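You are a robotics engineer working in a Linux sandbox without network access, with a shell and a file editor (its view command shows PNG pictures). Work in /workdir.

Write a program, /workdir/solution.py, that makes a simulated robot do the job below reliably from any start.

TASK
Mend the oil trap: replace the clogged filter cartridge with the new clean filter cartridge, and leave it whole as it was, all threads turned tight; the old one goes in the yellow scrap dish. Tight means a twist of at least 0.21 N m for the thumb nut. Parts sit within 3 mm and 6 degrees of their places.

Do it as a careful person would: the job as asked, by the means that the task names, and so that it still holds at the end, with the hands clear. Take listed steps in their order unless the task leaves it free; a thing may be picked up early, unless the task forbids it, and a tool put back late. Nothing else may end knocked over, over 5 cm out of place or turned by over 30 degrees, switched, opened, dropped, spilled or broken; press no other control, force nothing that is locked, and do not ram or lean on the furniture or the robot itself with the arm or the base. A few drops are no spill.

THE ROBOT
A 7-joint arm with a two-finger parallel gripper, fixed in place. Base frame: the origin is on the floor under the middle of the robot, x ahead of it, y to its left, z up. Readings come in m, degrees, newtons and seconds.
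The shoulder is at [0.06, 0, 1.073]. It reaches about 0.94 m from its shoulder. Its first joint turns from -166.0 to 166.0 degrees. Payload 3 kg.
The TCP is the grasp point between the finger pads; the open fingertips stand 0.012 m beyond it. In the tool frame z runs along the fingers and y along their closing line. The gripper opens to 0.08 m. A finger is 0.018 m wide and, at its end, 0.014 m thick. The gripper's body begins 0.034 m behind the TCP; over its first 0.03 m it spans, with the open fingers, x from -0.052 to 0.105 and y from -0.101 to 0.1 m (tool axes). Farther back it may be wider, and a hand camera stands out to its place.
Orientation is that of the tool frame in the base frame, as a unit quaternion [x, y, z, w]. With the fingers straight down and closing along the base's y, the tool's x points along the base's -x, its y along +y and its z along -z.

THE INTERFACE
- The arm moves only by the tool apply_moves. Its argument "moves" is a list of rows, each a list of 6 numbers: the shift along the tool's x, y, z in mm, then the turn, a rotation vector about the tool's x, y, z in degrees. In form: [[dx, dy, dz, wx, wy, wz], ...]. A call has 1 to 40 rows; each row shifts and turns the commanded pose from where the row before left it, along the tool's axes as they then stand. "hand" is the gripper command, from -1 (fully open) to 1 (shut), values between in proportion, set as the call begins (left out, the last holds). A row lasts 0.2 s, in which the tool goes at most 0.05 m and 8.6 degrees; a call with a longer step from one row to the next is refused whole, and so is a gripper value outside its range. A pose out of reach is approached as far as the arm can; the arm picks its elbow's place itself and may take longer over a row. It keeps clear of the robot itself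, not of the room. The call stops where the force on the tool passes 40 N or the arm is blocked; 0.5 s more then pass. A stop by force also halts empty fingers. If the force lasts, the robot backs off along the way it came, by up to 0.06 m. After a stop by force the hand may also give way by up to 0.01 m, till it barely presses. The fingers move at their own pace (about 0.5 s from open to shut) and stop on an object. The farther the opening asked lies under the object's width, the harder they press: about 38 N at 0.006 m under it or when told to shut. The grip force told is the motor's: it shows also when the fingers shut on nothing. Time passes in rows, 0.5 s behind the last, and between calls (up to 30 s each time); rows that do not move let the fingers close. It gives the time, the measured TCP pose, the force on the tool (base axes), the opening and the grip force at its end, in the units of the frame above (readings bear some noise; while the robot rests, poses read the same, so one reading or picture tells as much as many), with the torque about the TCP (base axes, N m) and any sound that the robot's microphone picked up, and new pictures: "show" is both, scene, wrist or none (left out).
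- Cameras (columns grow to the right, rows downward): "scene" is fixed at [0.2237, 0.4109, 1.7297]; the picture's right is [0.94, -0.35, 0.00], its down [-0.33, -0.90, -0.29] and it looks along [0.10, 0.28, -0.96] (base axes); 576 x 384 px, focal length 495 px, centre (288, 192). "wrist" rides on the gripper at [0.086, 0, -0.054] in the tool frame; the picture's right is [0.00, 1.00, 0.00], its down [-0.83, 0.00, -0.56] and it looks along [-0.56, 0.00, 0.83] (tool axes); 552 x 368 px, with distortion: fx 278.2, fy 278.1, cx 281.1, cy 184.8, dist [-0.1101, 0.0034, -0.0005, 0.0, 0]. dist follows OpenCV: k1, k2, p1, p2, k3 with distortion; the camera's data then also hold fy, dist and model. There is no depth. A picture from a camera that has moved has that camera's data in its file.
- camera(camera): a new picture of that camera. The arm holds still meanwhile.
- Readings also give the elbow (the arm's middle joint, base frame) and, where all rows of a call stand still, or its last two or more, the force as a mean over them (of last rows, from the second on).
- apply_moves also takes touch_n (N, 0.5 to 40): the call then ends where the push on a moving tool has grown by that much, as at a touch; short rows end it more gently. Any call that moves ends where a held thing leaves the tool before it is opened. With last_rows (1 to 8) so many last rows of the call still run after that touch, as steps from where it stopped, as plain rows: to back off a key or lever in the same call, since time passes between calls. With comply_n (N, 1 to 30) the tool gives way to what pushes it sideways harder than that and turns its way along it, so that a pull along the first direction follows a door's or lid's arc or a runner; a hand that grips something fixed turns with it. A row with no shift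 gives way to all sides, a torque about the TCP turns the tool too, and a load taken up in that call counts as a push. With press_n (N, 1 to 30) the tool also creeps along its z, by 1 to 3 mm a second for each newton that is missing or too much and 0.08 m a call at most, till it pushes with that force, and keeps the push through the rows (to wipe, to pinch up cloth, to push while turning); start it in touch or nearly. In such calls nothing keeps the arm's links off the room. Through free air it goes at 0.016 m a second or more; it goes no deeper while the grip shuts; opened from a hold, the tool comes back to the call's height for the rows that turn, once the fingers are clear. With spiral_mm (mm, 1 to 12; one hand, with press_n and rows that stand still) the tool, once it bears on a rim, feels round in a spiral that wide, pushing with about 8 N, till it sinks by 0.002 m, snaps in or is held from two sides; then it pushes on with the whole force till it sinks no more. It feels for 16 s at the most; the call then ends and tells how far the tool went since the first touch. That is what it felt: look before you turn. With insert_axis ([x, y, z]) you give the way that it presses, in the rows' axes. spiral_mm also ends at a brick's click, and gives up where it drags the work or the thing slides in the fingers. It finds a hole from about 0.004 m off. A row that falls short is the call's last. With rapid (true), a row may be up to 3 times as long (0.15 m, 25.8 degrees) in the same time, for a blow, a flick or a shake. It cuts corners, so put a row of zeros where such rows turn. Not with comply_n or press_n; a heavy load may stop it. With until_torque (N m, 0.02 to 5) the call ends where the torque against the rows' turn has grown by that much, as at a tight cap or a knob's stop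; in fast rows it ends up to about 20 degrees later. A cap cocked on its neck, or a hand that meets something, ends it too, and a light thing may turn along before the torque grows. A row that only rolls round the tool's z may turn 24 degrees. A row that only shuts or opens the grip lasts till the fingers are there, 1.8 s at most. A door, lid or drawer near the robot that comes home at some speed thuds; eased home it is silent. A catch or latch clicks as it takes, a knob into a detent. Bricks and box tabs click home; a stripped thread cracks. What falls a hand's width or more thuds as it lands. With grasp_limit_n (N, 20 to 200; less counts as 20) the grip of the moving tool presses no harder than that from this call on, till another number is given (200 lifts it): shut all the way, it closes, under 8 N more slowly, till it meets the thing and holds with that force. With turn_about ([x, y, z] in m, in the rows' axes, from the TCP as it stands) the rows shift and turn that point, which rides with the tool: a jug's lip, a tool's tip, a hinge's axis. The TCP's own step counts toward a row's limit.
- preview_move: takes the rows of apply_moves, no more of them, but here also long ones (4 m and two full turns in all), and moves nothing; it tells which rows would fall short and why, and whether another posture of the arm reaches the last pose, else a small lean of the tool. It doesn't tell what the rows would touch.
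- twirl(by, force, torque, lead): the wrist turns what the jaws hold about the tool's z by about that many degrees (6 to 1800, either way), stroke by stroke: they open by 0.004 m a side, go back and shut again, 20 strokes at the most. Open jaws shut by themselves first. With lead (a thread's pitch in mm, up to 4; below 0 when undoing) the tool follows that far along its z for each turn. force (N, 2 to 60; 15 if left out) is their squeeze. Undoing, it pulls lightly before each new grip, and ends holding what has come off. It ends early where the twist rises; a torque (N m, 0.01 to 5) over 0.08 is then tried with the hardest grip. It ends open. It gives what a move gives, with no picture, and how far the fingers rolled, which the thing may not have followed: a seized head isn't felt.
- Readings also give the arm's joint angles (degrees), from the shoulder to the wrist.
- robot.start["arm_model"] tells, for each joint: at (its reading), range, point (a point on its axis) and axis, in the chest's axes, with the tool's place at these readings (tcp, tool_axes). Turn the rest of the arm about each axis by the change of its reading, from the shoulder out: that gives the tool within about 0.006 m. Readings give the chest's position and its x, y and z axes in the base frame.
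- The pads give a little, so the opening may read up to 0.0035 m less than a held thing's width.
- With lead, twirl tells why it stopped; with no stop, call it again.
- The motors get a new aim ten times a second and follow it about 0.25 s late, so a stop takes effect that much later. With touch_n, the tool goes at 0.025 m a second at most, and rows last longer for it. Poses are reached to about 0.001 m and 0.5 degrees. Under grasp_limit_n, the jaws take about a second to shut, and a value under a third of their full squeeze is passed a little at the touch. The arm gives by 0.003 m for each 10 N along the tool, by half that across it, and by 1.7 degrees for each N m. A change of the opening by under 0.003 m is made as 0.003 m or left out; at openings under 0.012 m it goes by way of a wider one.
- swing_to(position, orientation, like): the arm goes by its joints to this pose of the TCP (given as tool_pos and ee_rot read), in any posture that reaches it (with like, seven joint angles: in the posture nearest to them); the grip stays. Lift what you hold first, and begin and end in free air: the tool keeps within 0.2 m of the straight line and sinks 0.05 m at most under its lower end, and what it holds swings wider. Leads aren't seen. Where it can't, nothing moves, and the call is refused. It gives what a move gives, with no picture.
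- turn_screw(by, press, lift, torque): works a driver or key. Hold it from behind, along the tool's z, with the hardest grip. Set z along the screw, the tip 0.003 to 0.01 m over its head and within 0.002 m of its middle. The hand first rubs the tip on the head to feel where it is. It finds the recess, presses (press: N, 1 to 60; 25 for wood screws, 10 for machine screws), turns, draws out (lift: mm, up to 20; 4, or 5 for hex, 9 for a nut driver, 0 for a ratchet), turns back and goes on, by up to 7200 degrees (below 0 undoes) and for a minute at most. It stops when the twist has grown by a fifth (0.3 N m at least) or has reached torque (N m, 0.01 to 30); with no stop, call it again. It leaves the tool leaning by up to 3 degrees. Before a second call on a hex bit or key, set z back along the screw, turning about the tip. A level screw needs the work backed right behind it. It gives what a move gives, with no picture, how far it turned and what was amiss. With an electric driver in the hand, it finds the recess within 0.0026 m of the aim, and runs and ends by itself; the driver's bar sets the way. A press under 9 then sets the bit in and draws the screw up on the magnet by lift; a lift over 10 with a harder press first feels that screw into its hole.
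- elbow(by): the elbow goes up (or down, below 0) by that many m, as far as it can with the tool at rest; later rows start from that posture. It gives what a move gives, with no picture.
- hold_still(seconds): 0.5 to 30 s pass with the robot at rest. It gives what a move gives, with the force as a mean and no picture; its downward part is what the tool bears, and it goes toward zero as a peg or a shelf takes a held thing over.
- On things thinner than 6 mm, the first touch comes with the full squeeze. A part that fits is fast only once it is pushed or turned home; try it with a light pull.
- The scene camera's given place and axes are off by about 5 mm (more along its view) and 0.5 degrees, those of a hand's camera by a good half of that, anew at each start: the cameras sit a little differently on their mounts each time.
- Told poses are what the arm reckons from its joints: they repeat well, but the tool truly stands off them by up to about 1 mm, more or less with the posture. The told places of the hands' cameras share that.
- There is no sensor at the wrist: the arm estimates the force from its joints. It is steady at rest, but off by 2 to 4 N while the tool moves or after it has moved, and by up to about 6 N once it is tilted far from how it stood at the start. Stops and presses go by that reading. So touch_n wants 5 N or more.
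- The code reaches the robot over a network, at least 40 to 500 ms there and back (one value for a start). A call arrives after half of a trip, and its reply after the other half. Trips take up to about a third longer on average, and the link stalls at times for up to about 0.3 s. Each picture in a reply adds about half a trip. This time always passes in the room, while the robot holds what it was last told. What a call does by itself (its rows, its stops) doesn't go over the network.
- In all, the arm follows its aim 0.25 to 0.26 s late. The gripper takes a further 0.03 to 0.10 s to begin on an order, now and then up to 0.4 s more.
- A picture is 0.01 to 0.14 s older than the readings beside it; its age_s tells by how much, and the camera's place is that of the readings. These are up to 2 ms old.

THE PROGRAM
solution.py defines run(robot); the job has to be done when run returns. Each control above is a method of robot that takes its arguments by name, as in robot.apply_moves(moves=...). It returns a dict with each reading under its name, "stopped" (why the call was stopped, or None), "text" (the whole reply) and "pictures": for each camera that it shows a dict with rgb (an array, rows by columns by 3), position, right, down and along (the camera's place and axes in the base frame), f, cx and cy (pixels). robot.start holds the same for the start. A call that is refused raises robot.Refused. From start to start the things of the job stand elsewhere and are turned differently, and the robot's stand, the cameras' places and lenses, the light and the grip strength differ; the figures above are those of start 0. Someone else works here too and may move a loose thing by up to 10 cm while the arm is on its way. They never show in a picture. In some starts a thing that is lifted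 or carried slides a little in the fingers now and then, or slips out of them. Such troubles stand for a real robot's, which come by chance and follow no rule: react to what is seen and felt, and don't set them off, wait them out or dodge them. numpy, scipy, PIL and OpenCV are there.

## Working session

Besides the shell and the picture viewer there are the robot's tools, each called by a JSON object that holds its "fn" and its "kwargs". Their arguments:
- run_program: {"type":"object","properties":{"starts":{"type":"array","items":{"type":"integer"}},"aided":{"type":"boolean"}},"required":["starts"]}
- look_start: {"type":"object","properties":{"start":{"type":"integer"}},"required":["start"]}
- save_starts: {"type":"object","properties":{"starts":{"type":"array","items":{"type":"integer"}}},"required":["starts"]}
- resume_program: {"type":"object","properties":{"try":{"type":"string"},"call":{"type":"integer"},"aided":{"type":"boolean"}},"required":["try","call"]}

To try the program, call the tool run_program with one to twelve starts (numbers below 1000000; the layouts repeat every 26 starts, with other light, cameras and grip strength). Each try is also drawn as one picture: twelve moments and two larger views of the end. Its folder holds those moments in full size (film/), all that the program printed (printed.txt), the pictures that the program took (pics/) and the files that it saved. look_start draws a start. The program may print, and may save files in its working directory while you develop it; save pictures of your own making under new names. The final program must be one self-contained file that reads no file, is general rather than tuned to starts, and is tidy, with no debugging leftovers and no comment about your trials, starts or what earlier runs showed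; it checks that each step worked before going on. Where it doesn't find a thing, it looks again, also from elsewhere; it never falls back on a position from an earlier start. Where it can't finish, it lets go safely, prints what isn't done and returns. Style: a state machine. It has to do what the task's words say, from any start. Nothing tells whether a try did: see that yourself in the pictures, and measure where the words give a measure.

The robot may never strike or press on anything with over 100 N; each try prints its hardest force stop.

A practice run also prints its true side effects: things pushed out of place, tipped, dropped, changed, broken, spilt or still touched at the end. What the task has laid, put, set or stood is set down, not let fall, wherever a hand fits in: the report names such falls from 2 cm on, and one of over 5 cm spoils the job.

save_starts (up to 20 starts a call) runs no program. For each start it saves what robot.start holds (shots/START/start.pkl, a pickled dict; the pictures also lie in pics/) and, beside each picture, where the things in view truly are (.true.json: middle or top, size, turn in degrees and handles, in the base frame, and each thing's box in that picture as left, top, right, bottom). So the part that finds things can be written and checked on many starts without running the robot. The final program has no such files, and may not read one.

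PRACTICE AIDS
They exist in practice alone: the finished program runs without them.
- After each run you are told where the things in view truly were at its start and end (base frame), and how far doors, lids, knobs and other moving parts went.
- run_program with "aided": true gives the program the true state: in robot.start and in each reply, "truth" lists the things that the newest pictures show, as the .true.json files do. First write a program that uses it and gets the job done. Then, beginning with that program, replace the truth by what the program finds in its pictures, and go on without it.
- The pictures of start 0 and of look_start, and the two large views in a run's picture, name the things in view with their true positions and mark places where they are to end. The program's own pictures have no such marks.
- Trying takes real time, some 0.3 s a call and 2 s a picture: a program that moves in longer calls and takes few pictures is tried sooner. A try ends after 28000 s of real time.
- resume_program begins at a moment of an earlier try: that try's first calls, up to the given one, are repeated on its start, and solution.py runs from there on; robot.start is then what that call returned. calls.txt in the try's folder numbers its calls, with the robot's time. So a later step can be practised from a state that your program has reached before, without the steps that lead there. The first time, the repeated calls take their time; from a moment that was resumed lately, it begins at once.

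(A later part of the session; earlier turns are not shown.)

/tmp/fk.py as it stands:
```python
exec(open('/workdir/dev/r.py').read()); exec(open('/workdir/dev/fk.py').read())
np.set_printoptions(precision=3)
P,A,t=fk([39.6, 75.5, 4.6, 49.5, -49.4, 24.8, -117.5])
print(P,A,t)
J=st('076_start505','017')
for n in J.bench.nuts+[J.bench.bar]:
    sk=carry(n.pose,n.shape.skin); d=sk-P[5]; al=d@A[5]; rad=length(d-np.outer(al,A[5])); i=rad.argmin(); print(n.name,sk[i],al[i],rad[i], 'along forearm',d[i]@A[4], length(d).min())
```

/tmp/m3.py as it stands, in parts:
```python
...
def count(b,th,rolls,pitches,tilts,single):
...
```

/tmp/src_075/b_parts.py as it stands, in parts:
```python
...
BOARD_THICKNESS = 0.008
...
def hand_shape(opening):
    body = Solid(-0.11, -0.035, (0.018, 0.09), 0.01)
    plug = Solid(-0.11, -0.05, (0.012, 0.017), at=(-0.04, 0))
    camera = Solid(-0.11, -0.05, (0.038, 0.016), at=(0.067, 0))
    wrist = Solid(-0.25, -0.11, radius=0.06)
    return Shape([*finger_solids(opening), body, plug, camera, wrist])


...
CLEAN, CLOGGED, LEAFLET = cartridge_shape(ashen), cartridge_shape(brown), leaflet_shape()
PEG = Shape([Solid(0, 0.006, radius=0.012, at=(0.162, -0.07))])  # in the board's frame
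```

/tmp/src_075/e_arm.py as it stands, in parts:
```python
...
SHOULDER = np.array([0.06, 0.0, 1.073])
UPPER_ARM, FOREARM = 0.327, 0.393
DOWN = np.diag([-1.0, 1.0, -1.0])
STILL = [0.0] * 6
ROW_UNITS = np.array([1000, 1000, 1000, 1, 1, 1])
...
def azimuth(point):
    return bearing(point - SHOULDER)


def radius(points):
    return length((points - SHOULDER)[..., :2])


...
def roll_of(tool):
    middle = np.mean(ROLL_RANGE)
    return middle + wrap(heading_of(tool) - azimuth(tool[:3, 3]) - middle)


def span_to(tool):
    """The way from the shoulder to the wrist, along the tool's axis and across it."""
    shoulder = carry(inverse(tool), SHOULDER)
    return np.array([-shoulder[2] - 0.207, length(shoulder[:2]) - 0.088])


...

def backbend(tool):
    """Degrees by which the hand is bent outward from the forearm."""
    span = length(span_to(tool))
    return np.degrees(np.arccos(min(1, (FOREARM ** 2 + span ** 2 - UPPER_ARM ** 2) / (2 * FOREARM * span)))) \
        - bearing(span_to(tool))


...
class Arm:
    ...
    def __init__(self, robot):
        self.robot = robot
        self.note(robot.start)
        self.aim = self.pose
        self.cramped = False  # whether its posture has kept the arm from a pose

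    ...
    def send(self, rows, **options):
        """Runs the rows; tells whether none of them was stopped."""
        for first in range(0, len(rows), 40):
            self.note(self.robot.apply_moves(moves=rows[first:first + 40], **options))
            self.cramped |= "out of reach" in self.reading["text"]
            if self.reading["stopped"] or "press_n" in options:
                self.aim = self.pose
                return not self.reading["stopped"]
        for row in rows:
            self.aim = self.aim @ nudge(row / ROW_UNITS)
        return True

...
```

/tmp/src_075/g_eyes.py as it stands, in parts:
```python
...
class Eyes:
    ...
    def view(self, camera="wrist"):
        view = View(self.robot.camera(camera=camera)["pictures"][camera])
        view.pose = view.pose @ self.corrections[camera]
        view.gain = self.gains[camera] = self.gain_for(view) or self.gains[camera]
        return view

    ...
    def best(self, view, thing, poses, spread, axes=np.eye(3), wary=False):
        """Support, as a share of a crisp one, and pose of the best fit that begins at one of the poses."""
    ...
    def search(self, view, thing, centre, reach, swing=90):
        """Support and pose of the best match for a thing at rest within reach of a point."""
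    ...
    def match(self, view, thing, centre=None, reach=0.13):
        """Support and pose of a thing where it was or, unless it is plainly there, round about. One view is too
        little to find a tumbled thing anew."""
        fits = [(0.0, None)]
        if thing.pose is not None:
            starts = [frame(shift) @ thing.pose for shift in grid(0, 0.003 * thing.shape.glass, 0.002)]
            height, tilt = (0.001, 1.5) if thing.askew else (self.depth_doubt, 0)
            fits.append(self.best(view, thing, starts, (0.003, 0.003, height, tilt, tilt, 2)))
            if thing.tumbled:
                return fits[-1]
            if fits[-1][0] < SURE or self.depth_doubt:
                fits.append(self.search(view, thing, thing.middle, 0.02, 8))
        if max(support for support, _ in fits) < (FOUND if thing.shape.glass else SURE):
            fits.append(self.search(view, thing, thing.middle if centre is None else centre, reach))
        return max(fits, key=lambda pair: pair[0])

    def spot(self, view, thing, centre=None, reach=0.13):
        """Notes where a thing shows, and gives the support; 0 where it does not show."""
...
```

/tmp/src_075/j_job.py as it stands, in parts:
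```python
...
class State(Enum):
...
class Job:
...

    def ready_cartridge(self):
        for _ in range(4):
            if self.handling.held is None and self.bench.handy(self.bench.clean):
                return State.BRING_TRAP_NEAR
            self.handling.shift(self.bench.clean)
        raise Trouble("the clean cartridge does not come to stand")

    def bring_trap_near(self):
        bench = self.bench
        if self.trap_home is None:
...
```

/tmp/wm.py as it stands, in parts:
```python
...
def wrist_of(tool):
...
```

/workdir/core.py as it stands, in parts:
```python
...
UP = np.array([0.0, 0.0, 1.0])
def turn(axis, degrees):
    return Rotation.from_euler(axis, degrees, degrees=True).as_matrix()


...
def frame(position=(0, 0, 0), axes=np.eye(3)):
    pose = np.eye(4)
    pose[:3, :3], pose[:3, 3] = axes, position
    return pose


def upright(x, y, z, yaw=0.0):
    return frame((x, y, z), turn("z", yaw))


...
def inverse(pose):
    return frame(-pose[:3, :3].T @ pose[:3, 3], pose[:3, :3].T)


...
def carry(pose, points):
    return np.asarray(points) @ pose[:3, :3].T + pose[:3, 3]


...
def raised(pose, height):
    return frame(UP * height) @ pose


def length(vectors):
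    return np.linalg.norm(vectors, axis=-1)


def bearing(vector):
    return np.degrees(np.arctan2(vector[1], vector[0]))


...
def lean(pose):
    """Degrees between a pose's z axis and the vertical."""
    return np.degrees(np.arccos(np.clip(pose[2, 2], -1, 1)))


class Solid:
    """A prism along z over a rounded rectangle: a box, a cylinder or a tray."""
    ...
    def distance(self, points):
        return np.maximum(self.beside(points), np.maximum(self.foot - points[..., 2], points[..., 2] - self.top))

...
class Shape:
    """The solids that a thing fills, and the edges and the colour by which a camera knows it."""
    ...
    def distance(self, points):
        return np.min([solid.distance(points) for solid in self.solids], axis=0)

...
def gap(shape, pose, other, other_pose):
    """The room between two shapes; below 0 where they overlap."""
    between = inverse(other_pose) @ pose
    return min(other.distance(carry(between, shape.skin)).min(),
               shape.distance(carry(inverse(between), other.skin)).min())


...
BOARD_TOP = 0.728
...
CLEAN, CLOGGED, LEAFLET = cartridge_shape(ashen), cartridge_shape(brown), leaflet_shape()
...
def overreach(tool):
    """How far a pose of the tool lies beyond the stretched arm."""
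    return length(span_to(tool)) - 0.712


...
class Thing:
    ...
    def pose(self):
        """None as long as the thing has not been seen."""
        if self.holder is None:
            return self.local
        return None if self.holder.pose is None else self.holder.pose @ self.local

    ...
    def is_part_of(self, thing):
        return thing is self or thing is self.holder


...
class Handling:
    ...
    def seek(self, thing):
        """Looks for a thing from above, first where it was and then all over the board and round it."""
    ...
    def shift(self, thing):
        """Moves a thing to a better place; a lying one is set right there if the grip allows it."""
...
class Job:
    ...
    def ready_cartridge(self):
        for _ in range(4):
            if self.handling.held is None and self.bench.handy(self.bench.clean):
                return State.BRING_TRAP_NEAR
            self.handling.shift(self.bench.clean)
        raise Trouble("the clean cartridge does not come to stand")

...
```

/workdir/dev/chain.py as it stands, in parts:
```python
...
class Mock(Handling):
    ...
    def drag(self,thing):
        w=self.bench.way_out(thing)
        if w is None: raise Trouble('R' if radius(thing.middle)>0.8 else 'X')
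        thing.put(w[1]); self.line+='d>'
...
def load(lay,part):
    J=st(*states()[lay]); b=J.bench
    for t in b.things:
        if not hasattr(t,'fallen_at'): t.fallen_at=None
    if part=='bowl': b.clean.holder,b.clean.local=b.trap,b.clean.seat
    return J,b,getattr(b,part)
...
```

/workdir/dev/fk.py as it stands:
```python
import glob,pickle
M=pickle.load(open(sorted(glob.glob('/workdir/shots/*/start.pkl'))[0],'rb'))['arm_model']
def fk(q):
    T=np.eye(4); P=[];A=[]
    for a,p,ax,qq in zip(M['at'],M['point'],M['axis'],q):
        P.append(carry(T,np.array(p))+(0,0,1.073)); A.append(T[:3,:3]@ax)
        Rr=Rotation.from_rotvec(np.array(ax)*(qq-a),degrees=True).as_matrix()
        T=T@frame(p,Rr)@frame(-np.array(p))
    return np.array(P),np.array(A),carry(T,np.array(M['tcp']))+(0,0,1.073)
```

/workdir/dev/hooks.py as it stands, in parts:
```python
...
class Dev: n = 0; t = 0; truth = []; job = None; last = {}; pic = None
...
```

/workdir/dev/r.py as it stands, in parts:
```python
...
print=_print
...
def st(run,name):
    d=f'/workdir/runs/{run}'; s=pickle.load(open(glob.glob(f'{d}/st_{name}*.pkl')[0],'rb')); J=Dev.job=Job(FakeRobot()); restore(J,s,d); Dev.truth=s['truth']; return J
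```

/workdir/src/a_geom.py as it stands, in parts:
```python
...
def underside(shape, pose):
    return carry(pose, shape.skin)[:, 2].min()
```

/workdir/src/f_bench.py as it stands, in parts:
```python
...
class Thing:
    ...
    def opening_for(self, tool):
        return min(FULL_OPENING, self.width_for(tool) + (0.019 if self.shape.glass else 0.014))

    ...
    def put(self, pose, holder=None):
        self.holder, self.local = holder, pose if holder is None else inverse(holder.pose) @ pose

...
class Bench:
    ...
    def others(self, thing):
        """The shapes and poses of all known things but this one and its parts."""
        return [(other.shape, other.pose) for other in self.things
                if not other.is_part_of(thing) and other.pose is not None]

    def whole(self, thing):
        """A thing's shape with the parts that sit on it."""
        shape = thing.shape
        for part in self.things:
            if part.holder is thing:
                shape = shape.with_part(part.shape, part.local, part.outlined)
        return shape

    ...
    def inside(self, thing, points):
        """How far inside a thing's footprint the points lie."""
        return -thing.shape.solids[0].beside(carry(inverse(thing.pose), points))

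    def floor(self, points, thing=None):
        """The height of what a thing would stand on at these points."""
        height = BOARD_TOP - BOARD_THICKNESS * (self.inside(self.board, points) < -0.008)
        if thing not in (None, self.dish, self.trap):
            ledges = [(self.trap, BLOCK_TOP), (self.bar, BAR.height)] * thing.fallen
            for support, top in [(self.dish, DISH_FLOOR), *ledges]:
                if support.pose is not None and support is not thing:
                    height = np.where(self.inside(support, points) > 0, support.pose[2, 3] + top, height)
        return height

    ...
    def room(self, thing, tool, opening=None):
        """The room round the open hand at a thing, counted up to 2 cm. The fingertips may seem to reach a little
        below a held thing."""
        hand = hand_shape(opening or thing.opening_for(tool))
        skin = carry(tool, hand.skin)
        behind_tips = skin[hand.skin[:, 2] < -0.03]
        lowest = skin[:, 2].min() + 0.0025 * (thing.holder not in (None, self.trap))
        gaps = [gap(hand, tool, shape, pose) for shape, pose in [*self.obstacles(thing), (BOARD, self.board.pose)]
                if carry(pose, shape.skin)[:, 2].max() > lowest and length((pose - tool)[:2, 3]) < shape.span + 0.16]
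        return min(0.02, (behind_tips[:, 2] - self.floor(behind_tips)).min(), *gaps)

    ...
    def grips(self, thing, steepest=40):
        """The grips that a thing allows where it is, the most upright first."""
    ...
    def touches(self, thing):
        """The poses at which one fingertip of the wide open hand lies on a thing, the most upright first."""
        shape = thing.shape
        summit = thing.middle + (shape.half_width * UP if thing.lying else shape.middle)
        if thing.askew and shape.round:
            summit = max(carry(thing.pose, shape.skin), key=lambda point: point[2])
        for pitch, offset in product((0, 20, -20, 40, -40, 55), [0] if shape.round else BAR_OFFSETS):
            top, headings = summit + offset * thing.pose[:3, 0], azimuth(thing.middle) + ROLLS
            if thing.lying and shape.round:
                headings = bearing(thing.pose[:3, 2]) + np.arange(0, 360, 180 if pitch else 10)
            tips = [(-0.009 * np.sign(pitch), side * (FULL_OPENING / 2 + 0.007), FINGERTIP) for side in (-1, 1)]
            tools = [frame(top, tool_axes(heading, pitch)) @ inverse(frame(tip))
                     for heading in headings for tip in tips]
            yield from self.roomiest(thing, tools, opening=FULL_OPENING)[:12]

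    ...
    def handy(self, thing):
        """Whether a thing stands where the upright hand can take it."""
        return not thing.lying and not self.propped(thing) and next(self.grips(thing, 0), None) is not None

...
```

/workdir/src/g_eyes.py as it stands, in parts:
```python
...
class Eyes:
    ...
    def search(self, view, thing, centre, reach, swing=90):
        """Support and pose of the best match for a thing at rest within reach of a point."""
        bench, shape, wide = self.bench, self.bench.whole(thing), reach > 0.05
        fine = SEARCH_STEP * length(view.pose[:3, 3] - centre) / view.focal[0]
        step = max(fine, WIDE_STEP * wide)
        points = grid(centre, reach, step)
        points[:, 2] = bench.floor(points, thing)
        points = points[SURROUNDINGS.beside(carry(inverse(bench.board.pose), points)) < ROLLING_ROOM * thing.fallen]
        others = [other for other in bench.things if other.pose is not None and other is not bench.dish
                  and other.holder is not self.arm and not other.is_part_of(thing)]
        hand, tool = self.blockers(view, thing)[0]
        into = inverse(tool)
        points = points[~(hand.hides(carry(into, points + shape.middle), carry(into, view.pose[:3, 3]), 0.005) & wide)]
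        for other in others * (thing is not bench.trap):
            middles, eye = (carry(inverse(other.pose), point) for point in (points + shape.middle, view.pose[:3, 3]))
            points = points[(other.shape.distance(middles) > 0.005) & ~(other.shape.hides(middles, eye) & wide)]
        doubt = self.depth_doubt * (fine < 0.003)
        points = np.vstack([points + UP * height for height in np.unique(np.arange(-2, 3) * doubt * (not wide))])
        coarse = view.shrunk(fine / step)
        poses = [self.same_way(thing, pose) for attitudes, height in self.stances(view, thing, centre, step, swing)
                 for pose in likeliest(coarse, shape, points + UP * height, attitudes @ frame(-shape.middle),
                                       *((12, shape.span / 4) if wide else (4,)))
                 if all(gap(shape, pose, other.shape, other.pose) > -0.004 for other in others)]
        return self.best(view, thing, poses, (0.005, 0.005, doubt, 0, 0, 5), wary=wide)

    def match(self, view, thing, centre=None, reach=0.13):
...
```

```bash
cd /workdir && cp -r src /tmp/src_076 && python3 - <<'E'
import re
def sub(f,a,b):
    s=open(f).read(); assert s.count(a)==1,(f,a); open(f,'w').write(s.replace(a,b))
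sub('src/e_arm.py','UPPER_ARM, FOREARM = 0.327, 0.393\n','UPPER_ARM, FOREARM = 0.327, 0.393\nWRIST_BACK, WRIST_ASIDE = 0.207, 0.088  # where the wrist is, behind the fingers and beside their axis\n')
sub('src/e_arm.py','return np.array([-shoulder[2] - 0.207, length(shoulder[:2]) - 0.088])','return np.array([-shoulder[2] - WRIST_BACK, length(shoulder[:2]) - WRIST_ASIDE])')
sub('src/e_arm.py','''def backbend(tool):
    """Degrees by which the hand is bent outward from the forearm."""
    span = length(span_to(tool))
    return np.degrees(np.arccos(min(1, (FOREARM ** 2 + span ** 2 - UPPER_ARM ** 2) / (2 * FOREARM * span)))) \\
        - bearing(span_to(tool))
''','''def forearm_dip(tool):
    """Degrees between the forearm and the way from the shoulder to the wrist."""
    span = length(span_to(tool))
    return np.degrees(np.arccos(min(1, (FOREARM ** 2 + span ** 2 - UPPER_ARM ** 2) / (2 * FOREARM * span))))


def backbend(tool):
    """Degrees by which the hand is bent outward from the forearm."""
    return forearm_dip(tool) - bearing(span_to(tool))


def wrist_for(tool):
    """Roughly the pose of the wrist joint while the elbow is up; its z is the joint's axis."""
    wrist = tool @ frame(-WRIST_BACK * UP)
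    for _ in range(2):
        rise = bearing((radius(wrist[:3, 3]), wrist[2, 3] - SHOULDER[2]))
        forearm = turn("yz", (forearm_dip(tool) + FOREARM_CRANK - rise, azimuth(wrist[:3, 3])))[:, 0]
        wrist = tool @ upright(0, 0, -WRIST_BACK, bearing(forearm @ tool[:3, :3])) \\
            @ frame((-WRIST_ASIDE, 0, 0), turn("x", 90))
    return wrist
''')
sub('src/e_arm.py','UPPER_ARM, FOREARM = 0.327, 0.393\n','UPPER_ARM, FOREARM, FOREARM_CRANK = 0.327, 0.393, 12.0\n')
sub('src/b_parts.py',"PEG = Shape(","WRIST = Shape([Solid(-0.055, 0.125, radius=0.048)])  # the housing at the forearm's end\nPEG = Shape(")
E
cat > /tmp/wm2.py <<'E'
exec(open('/workdir/dev/r.py').read()); exec(open('/workdir/dev/fk.py').read())
D=pickle.load(open('/tmp/joints.pkl','rb'))
np.set_printoptions(precision=3)
res=[]
for run,n,p,q,j in D:
    T=frame(p,Rotation.from_quat(q).as_matrix())
    if lean(T)<165 and p[2]<0.83 and run>='041':
        fs=[f for f in sorted(glob.glob(f'/workdir/runs/{run}/st_*.pkl')) if int(os.path.basename(f)[3:6])<=n]
        if not fs: continue
        try: J=st(run,os.path.basename(fs[-1])[3:-4])
        except Exception as e: continue
        P,A,t=fk(j); W=wrist_of(T)
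        x=np.cross(A[6],A[5]); Wt=frame(P[5],np.array([x,np.cross(A[5],x),A[5]]).T)
        obs=[(t.shape,t.pose) for t in J.bench.things if t.is_part_of(J.bench.trap)]
        res.append((min(gap(WRIST,W,*o) for o in obs),min(gap(WRIST,Wt,*o) for o in obs),run,n,round(180-lean(T)),round(roll_of(T))))
print(len(res))
for r in sorted(res)[:25]: print('%.3f %.3f'%r[:2],r[2:])
print()
for r in sorted(res,key=lambda r:r[1])[:25]: print('%.3f %.3f'%r[:2],r[2:])
E
time python3 /tmp/wm2.py
```

```text
Traceback (most recent call last):
  File "/tmp/wm2.py", line 12, in <module>
    P,A,t=fk(j); W=wrist_of(T)
                   ^^^^^^^^
NameError: name 'wrist_of' is not defined. Did you mean: 'wrist_for'?

real	0m1.495s
user	0m1.466s
sys	0m0.109s
```

```bash
cd /workdir && sed -i 's/wrist_of/wrist_for/' /tmp/wm2.py && time python3 /tmp/wm2.py
```

```text
517
-0.008 -0.007 ('076_start505', 47, 40, 155)
-0.007 -0.006 ('076_start505', 41, 40, 155)
-0.006 -0.006 ('076_start505', 29, 40, 155)
-0.006 -0.007 ('076_start505', 35, 41, 155)
-0.006 -0.006 ('076_start505', 53, 40, 155)
-0.006 -0.005 ('076_start505', 17, 40, 155)
-0.006 -0.006 ('076_start505', 23, 40, 155)
-0.005 -0.004 ('049_start323', 16, 40, 155)
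-0.005 -0.005 ('076_start505', 60, 40, 155)
-0.005 -0.005 ('076_start505', 59, 40, 155)
0.002 -0.003 ('041_start48', 18, 40, -5)
0.002 -0.003 ('054_start334', 17, 40, -5)
0.002 -0.001 ('041_start48', 16, 40, -5)
0.003 -0.003 ('054_start334', 19, 40, -5)
0.003 -0.001 ('063_start360', 16, 40, -5)
0.003 -0.002 ('063_start360', 18, 40, -5)
0.004 -0.001 ('069_start412', 22, 40, -5)
0.005 -0.001 ('048_start308', 20, 40, -5)
0.005 -0.003 ('069_start412', 24, 40, -5)
0.005 -0.000 ('048_start308', 18, 40, -5)
0.005 -0.003 ('069_start412', 16, 40, -5)
0.005 -0.003 ('069_start412', 18, 40, -5)
0.011 0.010 ('063_start366', 16, 30, 5)
0.011 0.010 ('063_start366', 18, 30, 5)
0.015 0.012 ('049_start323', 24, 30, 5)

-0.008 -0.007 ('076_start505', 47, 40, 155)
-0.006 -0.007 ('076_start505', 35, 41, 155)
-0.007 -0.006 ('076_start505', 41, 40, 155)
-0.006 -0.006 ('076_start505', 29, 40, 155)
-0.006 -0.006 ('076_start505', 23, 40, 155)
-0.006 -0.006 ('076_start505', 53, 40, 155)
-0.005 -0.005 ('076_start505', 60, 40, 155)
-0.006 -0.005 ('076_start505', 17, 40, 155)
-0.005 -0.005 ('076_start505', 59, 40, 155)
-0.005 -0.004 ('049_start323', 16, 40, 155)
0.002 -0.003 ('054_start334', 17, 40, -5)
0.003 -0.003 ('054_start334', 19, 40, -5)
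0.005 -0.003 ('069_start412', 16, 40, -5)
0.005 -0.003 ('069_start412', 18, 40, -5)
0.002 -0.003 ('041_start48', 18, 40, -5)
0.005 -0.003 ('069_start412', 24, 40, -5)
0.003 -0.002 ('063_start360', 18, 40, -5)
0.002 -0.001 ('041_start48', 16, 40, -5)
0.004 -0.001 ('069_start412', 22, 40, -5)
0.003 -0.001 ('063_start360', 16, 40, -5)
0.005 -0.001 ('048_start308', 20, 40, -5)
0.005 -0.000 ('048_start308', 18, 40, -5)
0.011 0.010 ('063_start366', 16, 30, 5)
0.011 0.010 ('063_start366', 18, 30, 5)
0.015 0.012 ('049_start323', 22, 30, 5)
real	0m40.526s
user	0m38.589s
sys	0m0.802s
```

```bash
cd /workdir && python3 - <<'E'
def sub(f,a,b):
    s=open(f).read(); assert s.count(a)==1,(f,a); open(f,'w').write(s.replace(a,b))
sub('src/b_parts.py',"Solid(-0.055, 0.125, radius=0.048)","Solid(-0.055, 0.125, radius=0.045)")
sub('src/f_bench.py','''        """The room round the open hand at a thing, counted up to 2 cm. The fingertips may seem to reach a little
        below a held thing."""
        hand = hand_shape(opening or thing.opening_for(tool))
''','''        """The room round the open hand at a thing, and round the wrist of a leaning one, counted up to 2 cm. The
        fingertips may seem to reach a little below a held thing."""
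        hand = hand_shape(opening or thing.opening_for(tool))
''')
sub('src/f_bench.py','''        return min(0.02, (behind_tips''','''        if lean(tool) < 165:
            gaps.append(gap(WRIST, wrist_for(tool), self.whole(self.trap), self.trap.pose))
        return min(0.02, (behind_tips''')
E
cat > /tmp/g22.py <<'E'
exec(open('/workdir/dev/r.py').read()); exec(open('/workdir/dev/fk.py').read())
np.set_printoptions(precision=3)
for run in ('076_start505','063_start360','069_start412','054_start334','063_start366'):
    f=sorted(glob.glob(f'/workdir/runs/{run}/st_*READY*'))[0]
    J=st(run,os.path.basename(f)[3:-4]); b=J.bench
    for dz in ((0,0.008) if run[:3]=='076' else (0,)):
        b.clean.put(raised(b.clean.pose,dz))
        print(run,b.clean.middle,radius(b.clean.middle),b.clean.lying,b.trap.middle, b.inside(b.board,b.clean.middle))
        t=time.time()
        for g in list(b.grips(b.clean))[:8]:
            W=wrist_for(g); sk=carry(inverse(W)@b.trap.pose,b.whole(b.trap).skin)
            print('   ',round(180-lean(g)),round(roll_of(g)),'room %.4f'%b.room(b.clean,g),'over %.3f'%overreach(g),W[:3,3],sk[WRIST.distance(sk).argmin()])
        print(time.time()-t)
E
python3 /tmp/g22.py
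```

```text
076_start505 [0.709 0.584 0.745] 0.8726753312963825 False [0.457 0.556 0.786] -0.0008123259292719953
0.11801838874816895
076_start505 [0.709 0.584 0.753] 0.8726753312963825 False [0.457 0.556 0.786] -0.0008123259292719953
    40 25 room 0.0118 over -0.004 [0.573 0.461 0.9  ] [-0.076  0.069  0.038]
    40 15 room 0.0118 over -0.008 [0.558 0.466 0.888] [-0.057  0.052  0.051]
0.08928155899047852
063_start360 [0.612 0.681 0.753] 0.8761628761783973 False [0.42  0.642 0.786] 0.07192538273970478
    40 25 room 0.0059 over -0.001 [0.498 0.536 0.899] [-0.019  0.099  0.052]
    40 -5 room 0.0055 over -0.007 [0.493 0.521 0.873] [-0.046  0.068  0.162]
    40 175 room 0.0055 over -0.007 [0.493 0.521 0.873] [-0.046  0.068  0.162]
0.10980486869812012
069_start412 [0.612 0.678 0.753] 0.8738032560221362 False [0.419 0.64  0.786] 0.07196279495812058
    40 25 room 0.0068 over -0.003 [0.497 0.535 0.9  ] [-0.021  0.099  0.05 ]
    40 -5 room 0.0066 over -0.009 [0.493 0.518 0.874] [-0.042  0.071  0.158]
    40 175 room 0.0066 over -0.009 [0.493 0.518 0.874] [-0.042  0.071  0.158]
0.10497879981994629
054_start334 [0.612 0.68  0.753] 0.8755076528383843 False [0.419 0.642 0.786] 0.0721010916972114
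    40 25 room 0.0062 over -0.002 [0.498 0.536 0.899] [-0.02   0.099  0.051]
    40 -5 room 0.0062 over -0.007 [0.493 0.52  0.874] [-0.046  0.068  0.163]
    40 175 room 0.0062 over -0.007 [0.493 0.52  0.874] [-0.046  0.068  0.163]
0.1041872501373291
063_start366 [0.509 0.745 0.753] 0.8700275059518947 False [0.322 0.636 0.786] 0.11257447035163759
    30 5 room 0.0151 over -0.001 [0.418 0.591 0.905] [-0.029  0.057  0.043]
    30 -5 room 0.0074 over -0.001 [0.416 0.592 0.905] [-0.022  0.052  0.056]
    30 175 room 0.0074 over -0.001 [0.416 0.592 0.905] [-0.022  0.052  0.056]
    40 35 room 0.0118 over -0.000 [0.436 0.585 0.91 ] [-0.056  0.075  0.006]
    40 25 room 0.0118 over -0.007 [0.414 0.59  0.901] [-0.041  0.06   0.004]
    40 15 room 0.0069 over -0.011 [0.398 0.59  0.889] [-0.026  0.049  0.011]
0.16350436210632324
```

```bash
cd /workdir && cat > /tmp/g23.py <<'E'
exec(open('/workdir/dev/r.py').read()); exec(open('/workdir/dev/fk.py').read())
np.set_printoptions(precision=3)
D=pickle.load(open('/tmp/joints.pkl','rb'))
for run,nn in (('063_start360',16),('076_start505',17)):
    f=sorted(glob.glob(f'/workdir/runs/{run}/st_*READY*'))[0]
    J=st(run,os.path.basename(f)[3:-4]); b=J.bench
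    _,n,p,q,j=[d for d in D if d[:2]==(run,nn)][0]
    T=frame(p,Rotation.from_quat(q).as_matrix()); W=wrist_for(T)
    print(run,p,j,roll_of(T),T[:3,2],W[:3,3],W[:3,2],fk(j)[0][5],fk(j)[1][5])
    for t in b.things: print('  ',t.name,t.middle,'%.4f'%gap(WRIST,W,t.shape,t.pose))
    print('  whole %.4f'%gap(WRIST,W,b.whole(b.trap),b.trap.pose))
    print(b.board.pose[:3,3],bearing(b.board.pose[:3,0]),[t for t in Dev.truth if 'board' in t['name'] or 'clean' in t['name']])
E
python3 /tmp/g23.py
```

```text
063_start360 [0.6125, 0.6786, 0.7679] [55.1, 79.6, -7.8, 50.0, 3.8, 10.9, 6.9] -4.843201801537731 [ 0.449  0.461 -0.766] [0.494 0.519 0.872] [-0.845  0.498 -0.196] [0.481 0.527 0.871] [-0.777  0.624 -0.082]
   scrap dish [0.332 0.758 0.74 ] 0.0891
   oil trap [0.42  0.642 0.786] 0.0366
   clean cartridge [0.612 0.681 0.753] 0.1359
   clogged cartridge [0.42  0.642 0.78 ] 0.0168
   bowl [0.42  0.642 0.788] 0.0053
   clamp bar [0.42  0.642 0.827] 0.0106
   first thumb nut [0.364 0.647 0.84 ] 0.0358
   second thumb nut [0.475 0.637 0.84 ] 0.0336
  whole 0.0053
[0.434 0.67  0.728] -0.02043105103485344 [{'name': 'clean filter cartridge', 'centre': [0.612, 0.679, 0.753], 'size': [0.038, 0.038, 0.05], 'yaw': -132.0, 'tilt': 0, 'foot_top_z': [0.728, 0.778]}, {'name': 'parts board', 'centre': [0.434, 0.67, 0.727], 'size': [0.5, 0.31, 0.014], 'yaw': 0.0, 'tilt': 0, 'foot_top_z': [0.72, 0.734]}]
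076_start505 [0.7084, 0.5805, 0.7876] [39.6, 75.5, 4.6, 49.5, -49.4, 24.8, -117.5] 155.0430102875236 [ 0.613  0.186 -0.768] [0.574 0.458 0.92 ] [-0.785  0.253 -0.565] [0.574 0.458 0.921] [-0.785  0.244 -0.57 ]
   scrap dish [0.268 0.685 0.74 ] 0.1828
   oil trap [0.457 0.556 0.786] 0.0085
   clean cartridge [0.709 0.584 0.745] 0.1284
   clogged cartridge [0.457 0.556 0.78 ] 0.0319
   bowl [0.457 0.556 0.788] 0.0205
   clamp bar [0.457 0.556 0.827] 0.0015
   first thumb nut [0.405 0.576 0.84 ] 0.0666
   second thumb nut [0.509 0.537 0.84 ] -0.0027
  whole 0.0015
[0.458 0.606 0.728] 0.18947103944782395 [{'name': 'clean filter cartridge', 'centre': [0.708, 0.581, 0.753], 'size': [0.038, 0.038, 0.05], 'yaw': -162.0, 'tilt': 0, 'foot_top_z': [0.728, 0.778]}, {'name': 'parts board', 'centre': [0.46, 0.605, 0.727], 'size': [0.5, 0.31, 0.014], 'yaw': 0.0, 'tilt': 0, 'foot_top_z': [0.72, 0.734]}]
```

```bash
cd /workdir && python3 - <<'E'
def sub(f,a,b):
    s=open(f).read(); assert s.count(a)==1,(f,a); open(f,'w').write(s.replace(a,b))
sub('src/b_parts.py',"Solid(-0.055, 0.125, radius=0.045)","Solid(-0.055, 0.125, radius=0.043)")
sub('src/f_bench.py','''            gaps.append(gap(WRIST, wrist_for(tool), self.whole(self.trap), self.trap.pose))
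''','''            wrist = wrist_for(tool)
            gaps += [gap(WRIST, wrist, shape, pose) for shape, pose in self.others(thing)
                     if summit(shape, pose) > underside(WRIST, wrist) - 0.02]
''')
sub('src/f_bench.py','''                if carry(pose, shape.skin)[:, 2].max() > lowest and length''','''                if summit(shape, pose) > lowest and length''')
sub('src/f_bench.py','''        summit = thing.middle + (shape.half_width''','''        peak = thing.middle + (shape.half_width''')
sub('src/f_bench.py','''            summit = max(carry''','''            peak = max(carry''')
sub('src/f_bench.py','''top, headings = summit + offset''','''top, headings = peak + offset''')
open('src/a_geom.py','a').write('''

def summit(shape, pose):
    return carry(pose, shape.skin)[:, 2].max()
''')
sub('src/e_arm.py','''            self.cramped |= "out of reach" in self.reading["text"]
''','''            self.cramped |= any(words in self.reading["text"] for words in ("out of reach", "blocked", "leant on"))
''')
sub('src/e_arm.py','''# whether its posture has kept the arm from a pose''','''# whether its posture, or something at its links, has kept the arm from a pose''')
sub('src/g_eyes.py','''        return self.best(view, thing, poses, (0.005, 0.005, doubt, 0, 0, 5), wary=wide)
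''','''        support, pose = self.best(view, thing, poses, (0.005, 0.005, doubt, 0, 0, 5), wary=wide)
        return support, self.grounded(view, thing, pose) if support and not doubt else pose

    def grounded(self, view, thing, pose):
        """A pose that its fit has taken across the board's edge goes along the line of sight to the floor there."""
        middle = carry(pose, thing.shape.middle)
        rise, sight = self.bench.floor(middle, thing) - underside(thing.shape, pose), view.pose[:3, 3] - middle
        return frame(sight * rise / sight[2]) @ pose if abs(abs(rise) - BOARD_THICKNESS) < 0.001 else pose
''')
E
python3 /tmp/g22.py; grep -n "cramped" src/*.py; python3 - <<'E'
import glob,pickle,re,collections
C=collections.Counter()
for d in sorted(glob.glob('/workdir/runs/*/raw.pk')):
    f=open(d,'rb')
    while True:
        try: r=pickle.load(f)
        except Exception: break
        if isinstance(r[-1],dict) and r[-1].get('stopped'): C[re.sub(r'[-\d.]+','#',r[-1]['stopped'])]+=1
for k,v in C.most_common(): print(v,k)
E
```

```text
076_start505 [0.709 0.584 0.745] 0.8726753312963825 False [0.457 0.556 0.786] -0.0008123259292719953
0.11768460273742676
076_start505 [0.709 0.584 0.753] 0.8726753312963825 False [0.457 0.556 0.786] -0.0008123259292719953
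    40 25 room 0.0118 over -0.004 [0.573 0.461 0.9  ] [-0.076  0.069  0.038]
    40 15 room 0.0118 over -0.008 [0.558 0.466 0.888] [-0.057  0.052  0.051]
0.09036946296691895
063_start360 [0.612 0.681 0.753] 0.8761628761783973 False [0.42  0.642 0.786] 0.07192538273970478
    40 -5 room 0.0068 over -0.007 [0.493 0.521 0.873] [-0.046  0.068  0.162]
    40 25 room 0.0059 over -0.001 [0.498 0.536 0.899] [-0.019  0.099  0.052]
    40 175 room 0.0068 over -0.007 [0.493 0.521 0.873] [-0.046  0.068  0.162]
0.10390543937683105
069_start412 [0.612 0.678 0.753] 0.8738032560221362 False [0.419 0.64  0.786] 0.07196279495812058
    40 -5 room 0.0077 over -0.009 [0.493 0.518 0.874] [-0.042  0.071  0.158]
    40 25 room 0.0068 over -0.003 [0.497 0.535 0.9  ] [-0.021  0.099  0.05 ]
    40 175 room 0.0077 over -0.009 [0.493 0.518 0.874] [-0.042  0.071  0.158]
0.10463714599609375
054_start334 [0.612 0.68  0.753] 0.8755076528383843 False [0.419 0.642 0.786] 0.0721010916972114
    40 -5 room 0.0072 over -0.007 [0.493 0.52  0.874] [-0.046  0.068  0.163]
    40 25 room 0.0062 over -0.002 [0.498 0.536 0.899] [-0.02   0.099  0.051]
    40 175 room 0.0072 over -0.007 [0.493 0.52  0.874] [-0.046  0.068  0.163]
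0.10673356056213379
063_start366 [0.509 0.745 0.753] 0.8700275059518947 False [0.322 0.636 0.786] 0.11257447035163759
    30 5 room 0.0169 over -0.001 [0.418 0.591 0.905] [-0.029  0.057  0.043]
    30 -5 room 0.0087 over -0.001 [0.416 0.592 0.905] [-0.022  0.052  0.056]
    30 175 room 0.0087 over -0.001 [0.416 0.592 0.905] [-0.022  0.052  0.056]
    40 35 room 0.0118 over -0.000 [0.436 0.585 0.91 ] [-0.056  0.075  0.006]
    40 25 room 0.0118 over -0.007 [0.414 0.59  0.901] [-0.041  0.06   0.004]
0.15832018852233887
src/e_arm.py:112:        self.cramped = False  # whether its posture, or something at its links, has kept the arm from a pose
src/e_arm.py:125:            self.cramped |= any(words in self.reading["text"] for words in ("out of reach", "blocked", "leant on"))
src/e_arm.py:153:        self.cramped = False
src/e_arm.py:173:        self.cramped = False
src/h_hand.py:68:        if touched and self.arm.cramped and lean(goal) < 170:
src/j_job.py:216:        if self.arm.cramped:
1521 stopped in row #: the force on the tool changed by as much as was asked; the commanded pose now lies on the row's line, as far along as the tool got
342 the twist at the wrist rose to the torque asked for
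36 stopped in row #: the held thing left the tool; the commanded pose is now the measured one
5 stopped in row #: the arm was blocked (forearm on something outside); the commanded pose is now the measured one
4 stopped in row #: the arm was blocked; the commanded pose is now the measured one
1 stopped in row #: it sank and bears again, or is held from two sides; the commanded pose is now the measured one
1 stopped in row #: the force on the tool passed its limit at # N (the readings are from after the stop); the commanded pose is now the measured one
1 the jaws are shut, and hold nothing
1 stopped in row #: the arm was blocked (arm near the robot's body); the commanded pose is now the measured one
1 the arm was blocked; the commanded pose is now the measured one
```

```bash
cd /workdir && cat dev/chain3.py; sed -n 1,60p dev/chain.py; nproc
```

```text
"planner-level: the whole job from saved READY_CARTRIDGE states, with noise. chain3.py part parts [layout]"
__name__='x'
exec(open('/workdir/dev/chain.py').read())
rng=np.random.default_rng(1)
class Noisy(Mock):
    def set_down(self,thing,goals,target=None):
        Mock.set_down(self,thing,goals,target)
        e=rng.normal(0,0.001,3)*(1,1,0)
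        if thing.lying and thing.shape.round: e=e+np.cross(UP,thing.pose[:3,2])*rng.uniform(-0.008,0.008)
        thing.put(frame(e)@thing.pose)
    def carry_trap(self,place):
        trap=self.bench.trap
        self.pick(trap,lambda:(g for g in self.bench.grips(trap) if in_reach(place@inverse(trap.pose)@g))); trap.put(place); self.line+='T>'
    def seat(self,part,entry,rest=0,push=0):
        trap=self.bench.trap; self.fetch(part,lambda:[raised(trap.pose@part.seat,rest)]); part.holder,part.local=trap,part.seat; self.line+='s'
def undo(s,nut):
    s.arm.pose=s.bench.grip(nut,azimuth(nut.middle)-75,0); nut.put(nut.pose,s.arm)
Threads.undo=undo; Threads.tighten=Threads.nip_up=lambda s,n:None
fs=sorted(f for f in glob.glob('/workdir/runs/0[4-9]*/st_*_READY_CARTRIDGE.pkl') if f==min(glob.glob(os.path.dirname(f)+'/st_*_READY_CARTRIDGE.pkl')))
fs=[f for f in fs if f.split('/')[-2][:3] not in ('058','059','060')]
if sys.argv[3:]: fs=[f for f in fs if int(f.split('/')[-2].split('start')[1])%26==int(sys.argv[3])]*3
for f in fs[int(sys.argv[1])::int(sys.argv[2])]:
    run=f.split('/')[-2]; J=st(run,os.path.basename(f)[3:-4]); H=J.handling; H.__class__=Noisy; H.line=''; t0=time.time()
    for t in J.bench.things:
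        if not hasattr(t,'fallen_at'): t.fallen_at=None
    r='ok'
    try:
        while J.state is not State.INSPECT: J.state=getattr(J,J.state.name.lower())()
    except Trouble as e: r='FAIL %s %s'%(J.state.name,e)
    print(run,int(run.split('start')[1])%26,H.line,r,'%.0fs'%(time.time()-t0),flush=True)
"planner-level MC of the whole recovery chain: chain.py part n layouts.."
exec(open('/workdir/dev/r.py').read())
def states(name='FIT_CLEAN'):
    out={}
    for f in sorted(glob.glob(f'/workdir/runs/0[4-7]*/st_*_{name}.pkl'),reverse=True):
        run=f.split('/')[-2]
        if glob.glob(f'/workdir/runs/{run}/st_*RECOVER.pkl') and not run.startswith('070_start312'):
            if min(glob.glob(f'/workdir/runs/{run}/st_*RECOVER.pkl'))<f: continue
        f=min(glob.glob(f'/workdir/runs/{run}/st_*_{name}.pkl'))
        out.setdefault(int(run.split('start')[1])%26,(run,os.path.basename(f)[3:-4]))
    return out
class Mock(Handling):
    line=''
    def pick(self,thing,grips=None):
        if self.held is thing: return
        g=next(iter((grips or (lambda:self.bench.grips(thing)))()),None)
        if g is None: raise Trouble('X')
        self.arm.pose=g; thing.put(thing.pose,self.arm)
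        if not thing.awry: thing.fallen_at=None
        self.arm.pose=self.hover(g)
    def set_down(self,thing,goals,target=None):
        ways=((goal,tool) for goal in goals() for tool in self.bench.holds(thing,thing.local,goal,roll_of(self.arm.pose))[:1])
        goal,tool=next(ways,(None,None))
        if goal is None: raise Trouble('P')
        self.line+='%d>'%round(lean(goal)); p=thing.shape.levelled(goal); thing.put(p); thing.put(raised(p,self.bench.floor(thing.middle)-underside(thing.shape,p)))
    def drag(self,thing):
        w=self.bench.way_out(thing)
        if w is None: raise Trouble('R' if radius(thing.middle)>0.8 else 'X')
        thing.put(w[1]); self.line+='d>'
    def tip_over(self,thing):
        thing.put(self.bench.push_over(thing)[2]); self.line+='t>'
def trial(J,th,pose):
    b,H=J.bench,J.handling; H.__class__=Mock; H.line=''
    saved=[(t,t.holder,t.local,t.fallen_at) for t in b.things]; tool=H.arm.pose
    th.put(pose); th.fallen_at=pose
    try: H.fetch(th,b.dish_places if th is b.clogged else lambda:[b.trap.pose@th.seat]); r='ok'
    except Trouble as e: r=str(e)
    for t,h,l,f in saved: t.holder,t.local,t.fallen_at=h,l,f
    H.arm.pose=tool
    return H.line,r
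def fallen_pose(b,th,origin,rng,spread=0.05):
    sh=th.shape
    while True:
        c=origin[:3,3]+rng.exponential(spread)*turn('z',rng.uniform(0,360))[:,0]; c[2]=b.floor(c)+sh.span
        q=frame(c,turn('z',rng.uniform(0,360))@LYING)@frame(-sh.middle)
        if any(gap(sh,q,*o)<-0.001 for o in b.others(th)+[(BOARD,b.board.pose)]+b.fixtures(b.trap)) or SURROUNDINGS.beside(carry(inverse(b.board.pose),c))>0: continue
        return q
def load(lay,part):
    J=st(*states()[lay]); b=J.bench
    for t in b.things:
        if not hasattr(t,'fallen_at'): t.fallen_at=None
    if part=='bowl': b.clean.holder,b.clean.local=b.trap,b.clean.seat
    return J,b,getattr(b,part)
if __name__=='__main__':
    part,n=sys.argv[1],int(sys.argv[2]); stats={}
    for lay in (list(map(int,sys.argv[3:])) or sorted(states())):
        J,b,th=load(lay,part); rng=np.random.default_rng(lay); out=[]; t0=time.time()
        for i in range(n):
            l,r=trial(J,th,fallen_pose(b,th,th.pose,rng)); out.append(l+r); stats[r]=stats.get(r,0)+1
        print(lay,states()[lay][0],' '.join(out),'%.0fs'%(time.time()-t0),flush=True)
2
```

```bash
cd /workdir && cat > dev/chain4.py <<'E'
"planner-level: READY_CARTRIDGE with the whole scene shifted a little. chain4.py n layouts"
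__name__='x'
exec(open('/workdir/dev/chain.py').read())
rng=np.random.default_rng(1)
fs=sorted(f for f in glob.glob('/workdir/runs/0[4-9]*/st_*_READY_CARTRIDGE.pkl') if f==min(glob.glob(os.path.dirname(f)+'/st_*_READY_CARTRIDGE.pkl')))
fs=[f for f in fs if f.split('/')[-2][:3] not in ('058','059','060')]
by={}
for f in fs: by.setdefault(int(f.split('/')[-2].split('start')[1])%26,[]).append(f)
def ld(f):
    J=st(f.split('/')[-2],os.path.basename(f)[3:-4])
    for t in J.bench.things:
        if not hasattr(t,'fallen_at'): t.fallen_at=None
    return J
for lay in list(map(int,sys.argv[2:])) or sorted(by):
    Js=[ld(f) for f in by[lay]]
    print(lay,'lying' if Js[0].bench.clean.lying else 'stand',' '.join('%.3f/%.3f/%.3f'%(radius(J.bench.clean.middle),J.bench.inside(J.bench.board,J.bench.clean.middle),underside(CLEAN,J.bench.clean.pose)) for J in Js),flush=True)
    out={}
    for i in range(int(sys.argv[1])):
        J=ld(by[lay][i%len(by[lay])]); b=J.bench; H=J.handling; H.__class__=Mock; H.line=''
        b.clean.put(raised(b.clean.pose,b.floor(b.clean.middle)-underside(CLEAN,b.clean.pose)))
        S=frame(rng.normal(0,0.002,3)*(1,1,0))
        for t in (b.board,b.dish,b.trap,b.clean): t.put(frame(rng.normal(0,0.001,3)*(1,1,0))@S@t.pose)
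        try: J.ready_cartridge(); r='ok'
        except Trouble as e: r=str(e)
        out[H.line+r]=out.get(H.line+r,0)+1
    if out: print('    ',out,flush=True)
E
python3 dev/chain4.py 0
```

```text
0 lying 0.595/-0.081/0.720 0.814/-0.032/0.720 0.815/-0.035/0.720 0.814/-0.032/0.720 0.814/-0.031/0.720 0.814/-0.031/0.720 0.813/-0.034/0.720
1 stand 0.533/0.119/0.728 0.533/0.121/0.728 0.533/0.121/0.728 0.534/0.121/0.728
2 stand 0.868/0.114/0.728 0.867/0.115/0.728 0.870/0.113/0.728 0.867/0.115/0.728 0.867/0.113/0.728 0.867/0.113/0.728
3 stand 0.705/0.110/0.728 0.704/0.112/0.728 0.703/0.112/0.728 0.704/0.112/0.728 0.704/0.112/0.728
4 stand 0.838/0.032/0.728 0.838/0.032/0.728 0.836/0.032/0.728 0.836/0.032/0.728 0.836/0.032/0.728
5 stand 0.736/0.097/0.728 0.735/0.095/0.728
6 stand 0.626/0.069/0.728 0.625/0.071/0.728
7 stand 0.839/0.077/0.728 0.837/0.081/0.728 0.840/0.074/0.728 0.839/0.077/0.728
8 stand 0.644/0.120/0.728
9 stand 0.754/0.097/0.728 0.755/0.097/0.728
10 stand 0.637/0.077/0.728 0.634/0.076/0.728 0.636/0.077/0.728
11 stand 0.872/0.005/0.728 0.869/0.002/0.728 0.869/0.001/0.728 0.879/-0.009/0.720 0.873/-0.001/0.720
12 stand 0.703/0.028/0.728 0.705/0.031/0.728 0.706/0.031/0.728 0.703/0.030/0.728
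13 stand 0.785/0.075/0.728 0.786/0.075/0.728 0.786/0.075/0.728 0.784/0.075/0.728 0.784/0.075/0.728
14 stand 0.792/0.045/0.728 0.790/0.044/0.728 0.791/0.044/0.728 0.792/0.044/0.728 0.792/0.045/0.728
15 stand 0.586/0.084/0.728 0.586/0.085/0.728 0.585/0.083/0.728 0.585/0.083/0.728 0.588/0.086/0.728
16 stand 0.785/0.078/0.728 0.786/0.081/0.728 0.785/0.082/0.728 0.785/0.082/0.728 0.785/0.082/0.728
17 stand 0.789/0.008/0.728 0.787/0.005/0.728 0.787/0.006/0.728 0.789/0.004/0.728 0.792/0.005/0.728 0.788/0.007/0.728
18 stand 0.801/0.018/0.728 0.798/0.022/0.728 0.801/0.018/0.728 0.801/0.018/0.728 0.801/0.018/0.728
19 stand 0.861/0.060/0.728 0.861/0.064/0.728 0.861/0.059/0.728 0.861/0.059/0.728 0.861/0.064/0.728
20 stand 0.728/0.004/0.728 0.731/0.007/0.728 0.730/0.003/0.728 0.730/0.006/0.728 0.731/0.005/0.728
21 stand 0.505/0.108/0.728 0.504/0.108/0.728 0.506/0.110/0.728 0.504/0.108/0.728 0.505/0.108/0.728
22 stand 0.877/0.072/0.728 0.876/0.071/0.728 0.876/0.072/0.728 0.876/0.072/0.728 0.874/0.072/0.728
23 stand 0.698/0.101/0.728 0.698/0.102/0.728 0.700/0.102/0.728 0.696/0.099/0.728 0.697/0.100/0.728
24 stand 0.751/0.046/0.728 0.753/0.046/0.728 0.752/0.046/0.728 0.750/0.046/0.728 0.753/0.043/0.728 0.750/0.047/0.728
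25 stand 0.721/0.015/0.728 0.724/0.014/0.728 0.730/0.001/0.720 0.723/0.020/0.728 0.723/0.020/0.728
```

```bash
cd /workdir && python3 - <<'E'
def sub(f,a,b):
    s=open(f).read(); assert s.count(a)==1,(f,a); open(f,'w').write(s.replace(a,b))
sub('src/g_eyes.py','''        support, pose = self.best(view, thing, poses, (0.005, 0.005, doubt, 0, 0, 5), wary=wide)
        return support, self.grounded(view, thing, pose) if support and not doubt else pose
''','''        return self.best(view, thing, poses, (0.005, 0.005, doubt, 0, 0, 5), wary=wide)
''')
sub('src/g_eyes.py','''            fits.append(self.search(view, thing, thing.middle if centre is None else centre, reach))
        return max(fits, key=lambda pair: pair[0])
''','''            fits.append(self.search(view, thing, thing.middle if centre is None else centre, reach))
        support, pose = max(fits, key=lambda pair: pair[0])
        return support, self.grounded(view, thing, pose) if support and thing is not self.bench.trap else pose
''')
sub('src/f_bench.py','''        height = BOARD_TOP - BOARD_THICKNESS * (self.inside(self.board, points) < -0.008)
''','''        overhang = 0.008 if thing is None else 0.6 * thing.shape.half_width
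        height = BOARD_TOP - BOARD_THICKNESS * (self.inside(self.board, points) < -overhang)
''')
sub('src/j_job.py','''    def ready_cartridge(self):
        for _ in range(4):
            if self.handling.held is None and self.bench.handy(self.bench.clean):
                return State.BRING_TRAP_NEAR
            self.handling.shift(self.bench.clean)
''','''    def ready_cartridge(self):
        handling, clean = self.handling, self.bench.clean
        if handling.held is None and not clean.fallen and not self.bench.handy(clean):
            handling.seek(clean)
        for _ in range(4):
            if handling.held is None and self.bench.handy(clean):
                return State.BRING_TRAP_NEAR
            handling.shift(clean)
''')
E
time python3 dev/chain4.py 20 11 22 & python3 dev/chain4.py 12 2 19 0; wait
```

```text
11 stand 0.872/0.005/0.728 0.869/0.002/0.728 0.869/0.001/0.728 0.879/-0.009/0.720 0.873/-0.001/0.720
2 stand 0.868/0.114/0.728 0.867/0.115/0.728 0.870/0.113/0.728 0.867/0.115/0.728 0.867/0.113/0.728 0.867/0.113/0.728Traceback (most recent call last):
  File "/workdir/dev/chain4.py", line 23, in <module>
    try: J.ready_cartridge(); r='ok'
         ~~~~~~~~~~~~~~~~~^^
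  File "prog", line 2161, in ready_cartridge
  File "prog", line 1690, in seek
  File "prog", line 1678, in sight
  File "prog", line 1656, in look_down
  File "prog", line 1622, in travel
  File "prog", line 832, in go
  File "prog", line 810, in send
AttributeError: 'FakeRobot' object has no attribute 'apply_moves'
Traceback (most recent call last):
  File "/workdir/dev/chain4.py", line 23, in <module>
    try: J.ready_cartridge(); r='ok'
         ~~~~~~~~~~~~~~~~~^^
  File "prog", line 2161, in ready_cartridge
  File "prog", line 1690, in seek
  File "prog", line 1678, in sight
  File "prog", line 1656, in look_down
  File "prog", line 1622, in travel
  File "prog", line 832, in go
  File "prog", line 810, in send
AttributeError: 'FakeRobot' object has no attribute 'apply_moves'

real	0m1.459s
user	0m1.258s
sys	0m0.162s
```

```bash
cd /workdir && python3 - <<'E'
s=open('dev/chain.py').read()
open('dev/chain.py','w').write(s.replace("    def drag(self,thing):","    def seek(self,thing): pass\n    def drag(self,thing):"))
E
(python3 dev/chain4.py 20 11 22 > /tmp/o1 2>&1 &  python3 dev/chain4.py 12 2 19 0 >/tmp/o2 2>&1; wait); cat /tmp/o1 /tmp/o2
```

```text
11 stand 0.872/0.005/0.728 0.869/0.002/0.728 0.869/0.001/0.728 0.879/-0.009/0.720 0.873/-0.001/0.720
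     {'0>ok': 16, 'R': 4}
22 stand 0.877/0.072/0.728 0.876/0.071/0.728 0.876/0.072/0.728 0.876/0.072/0.728 0.874/0.072/0.728
     {'0>ok': 20}
2 stand 0.868/0.114/0.728 0.867/0.115/0.728 0.870/0.113/0.728 0.867/0.115/0.728 0.867/0.113/0.728 0.867/0.113/0.728
     {'0>ok': 12}
19 stand 0.861/0.060/0.728 0.861/0.064/0.728 0.861/0.059/0.728 0.861/0.059/0.728 0.861/0.064/0.728
     {'0>ok': 12}
0 lying 0.595/-0.081/0.720 0.814/-0.032/0.720 0.815/-0.035/0.720 0.814/-0.032/0.720 0.814/-0.031/0.720 0.814/-0.031/0.720 0.813/-0.034/0.720
     {'0>ok': 2, '90>0>ok': 10}
```

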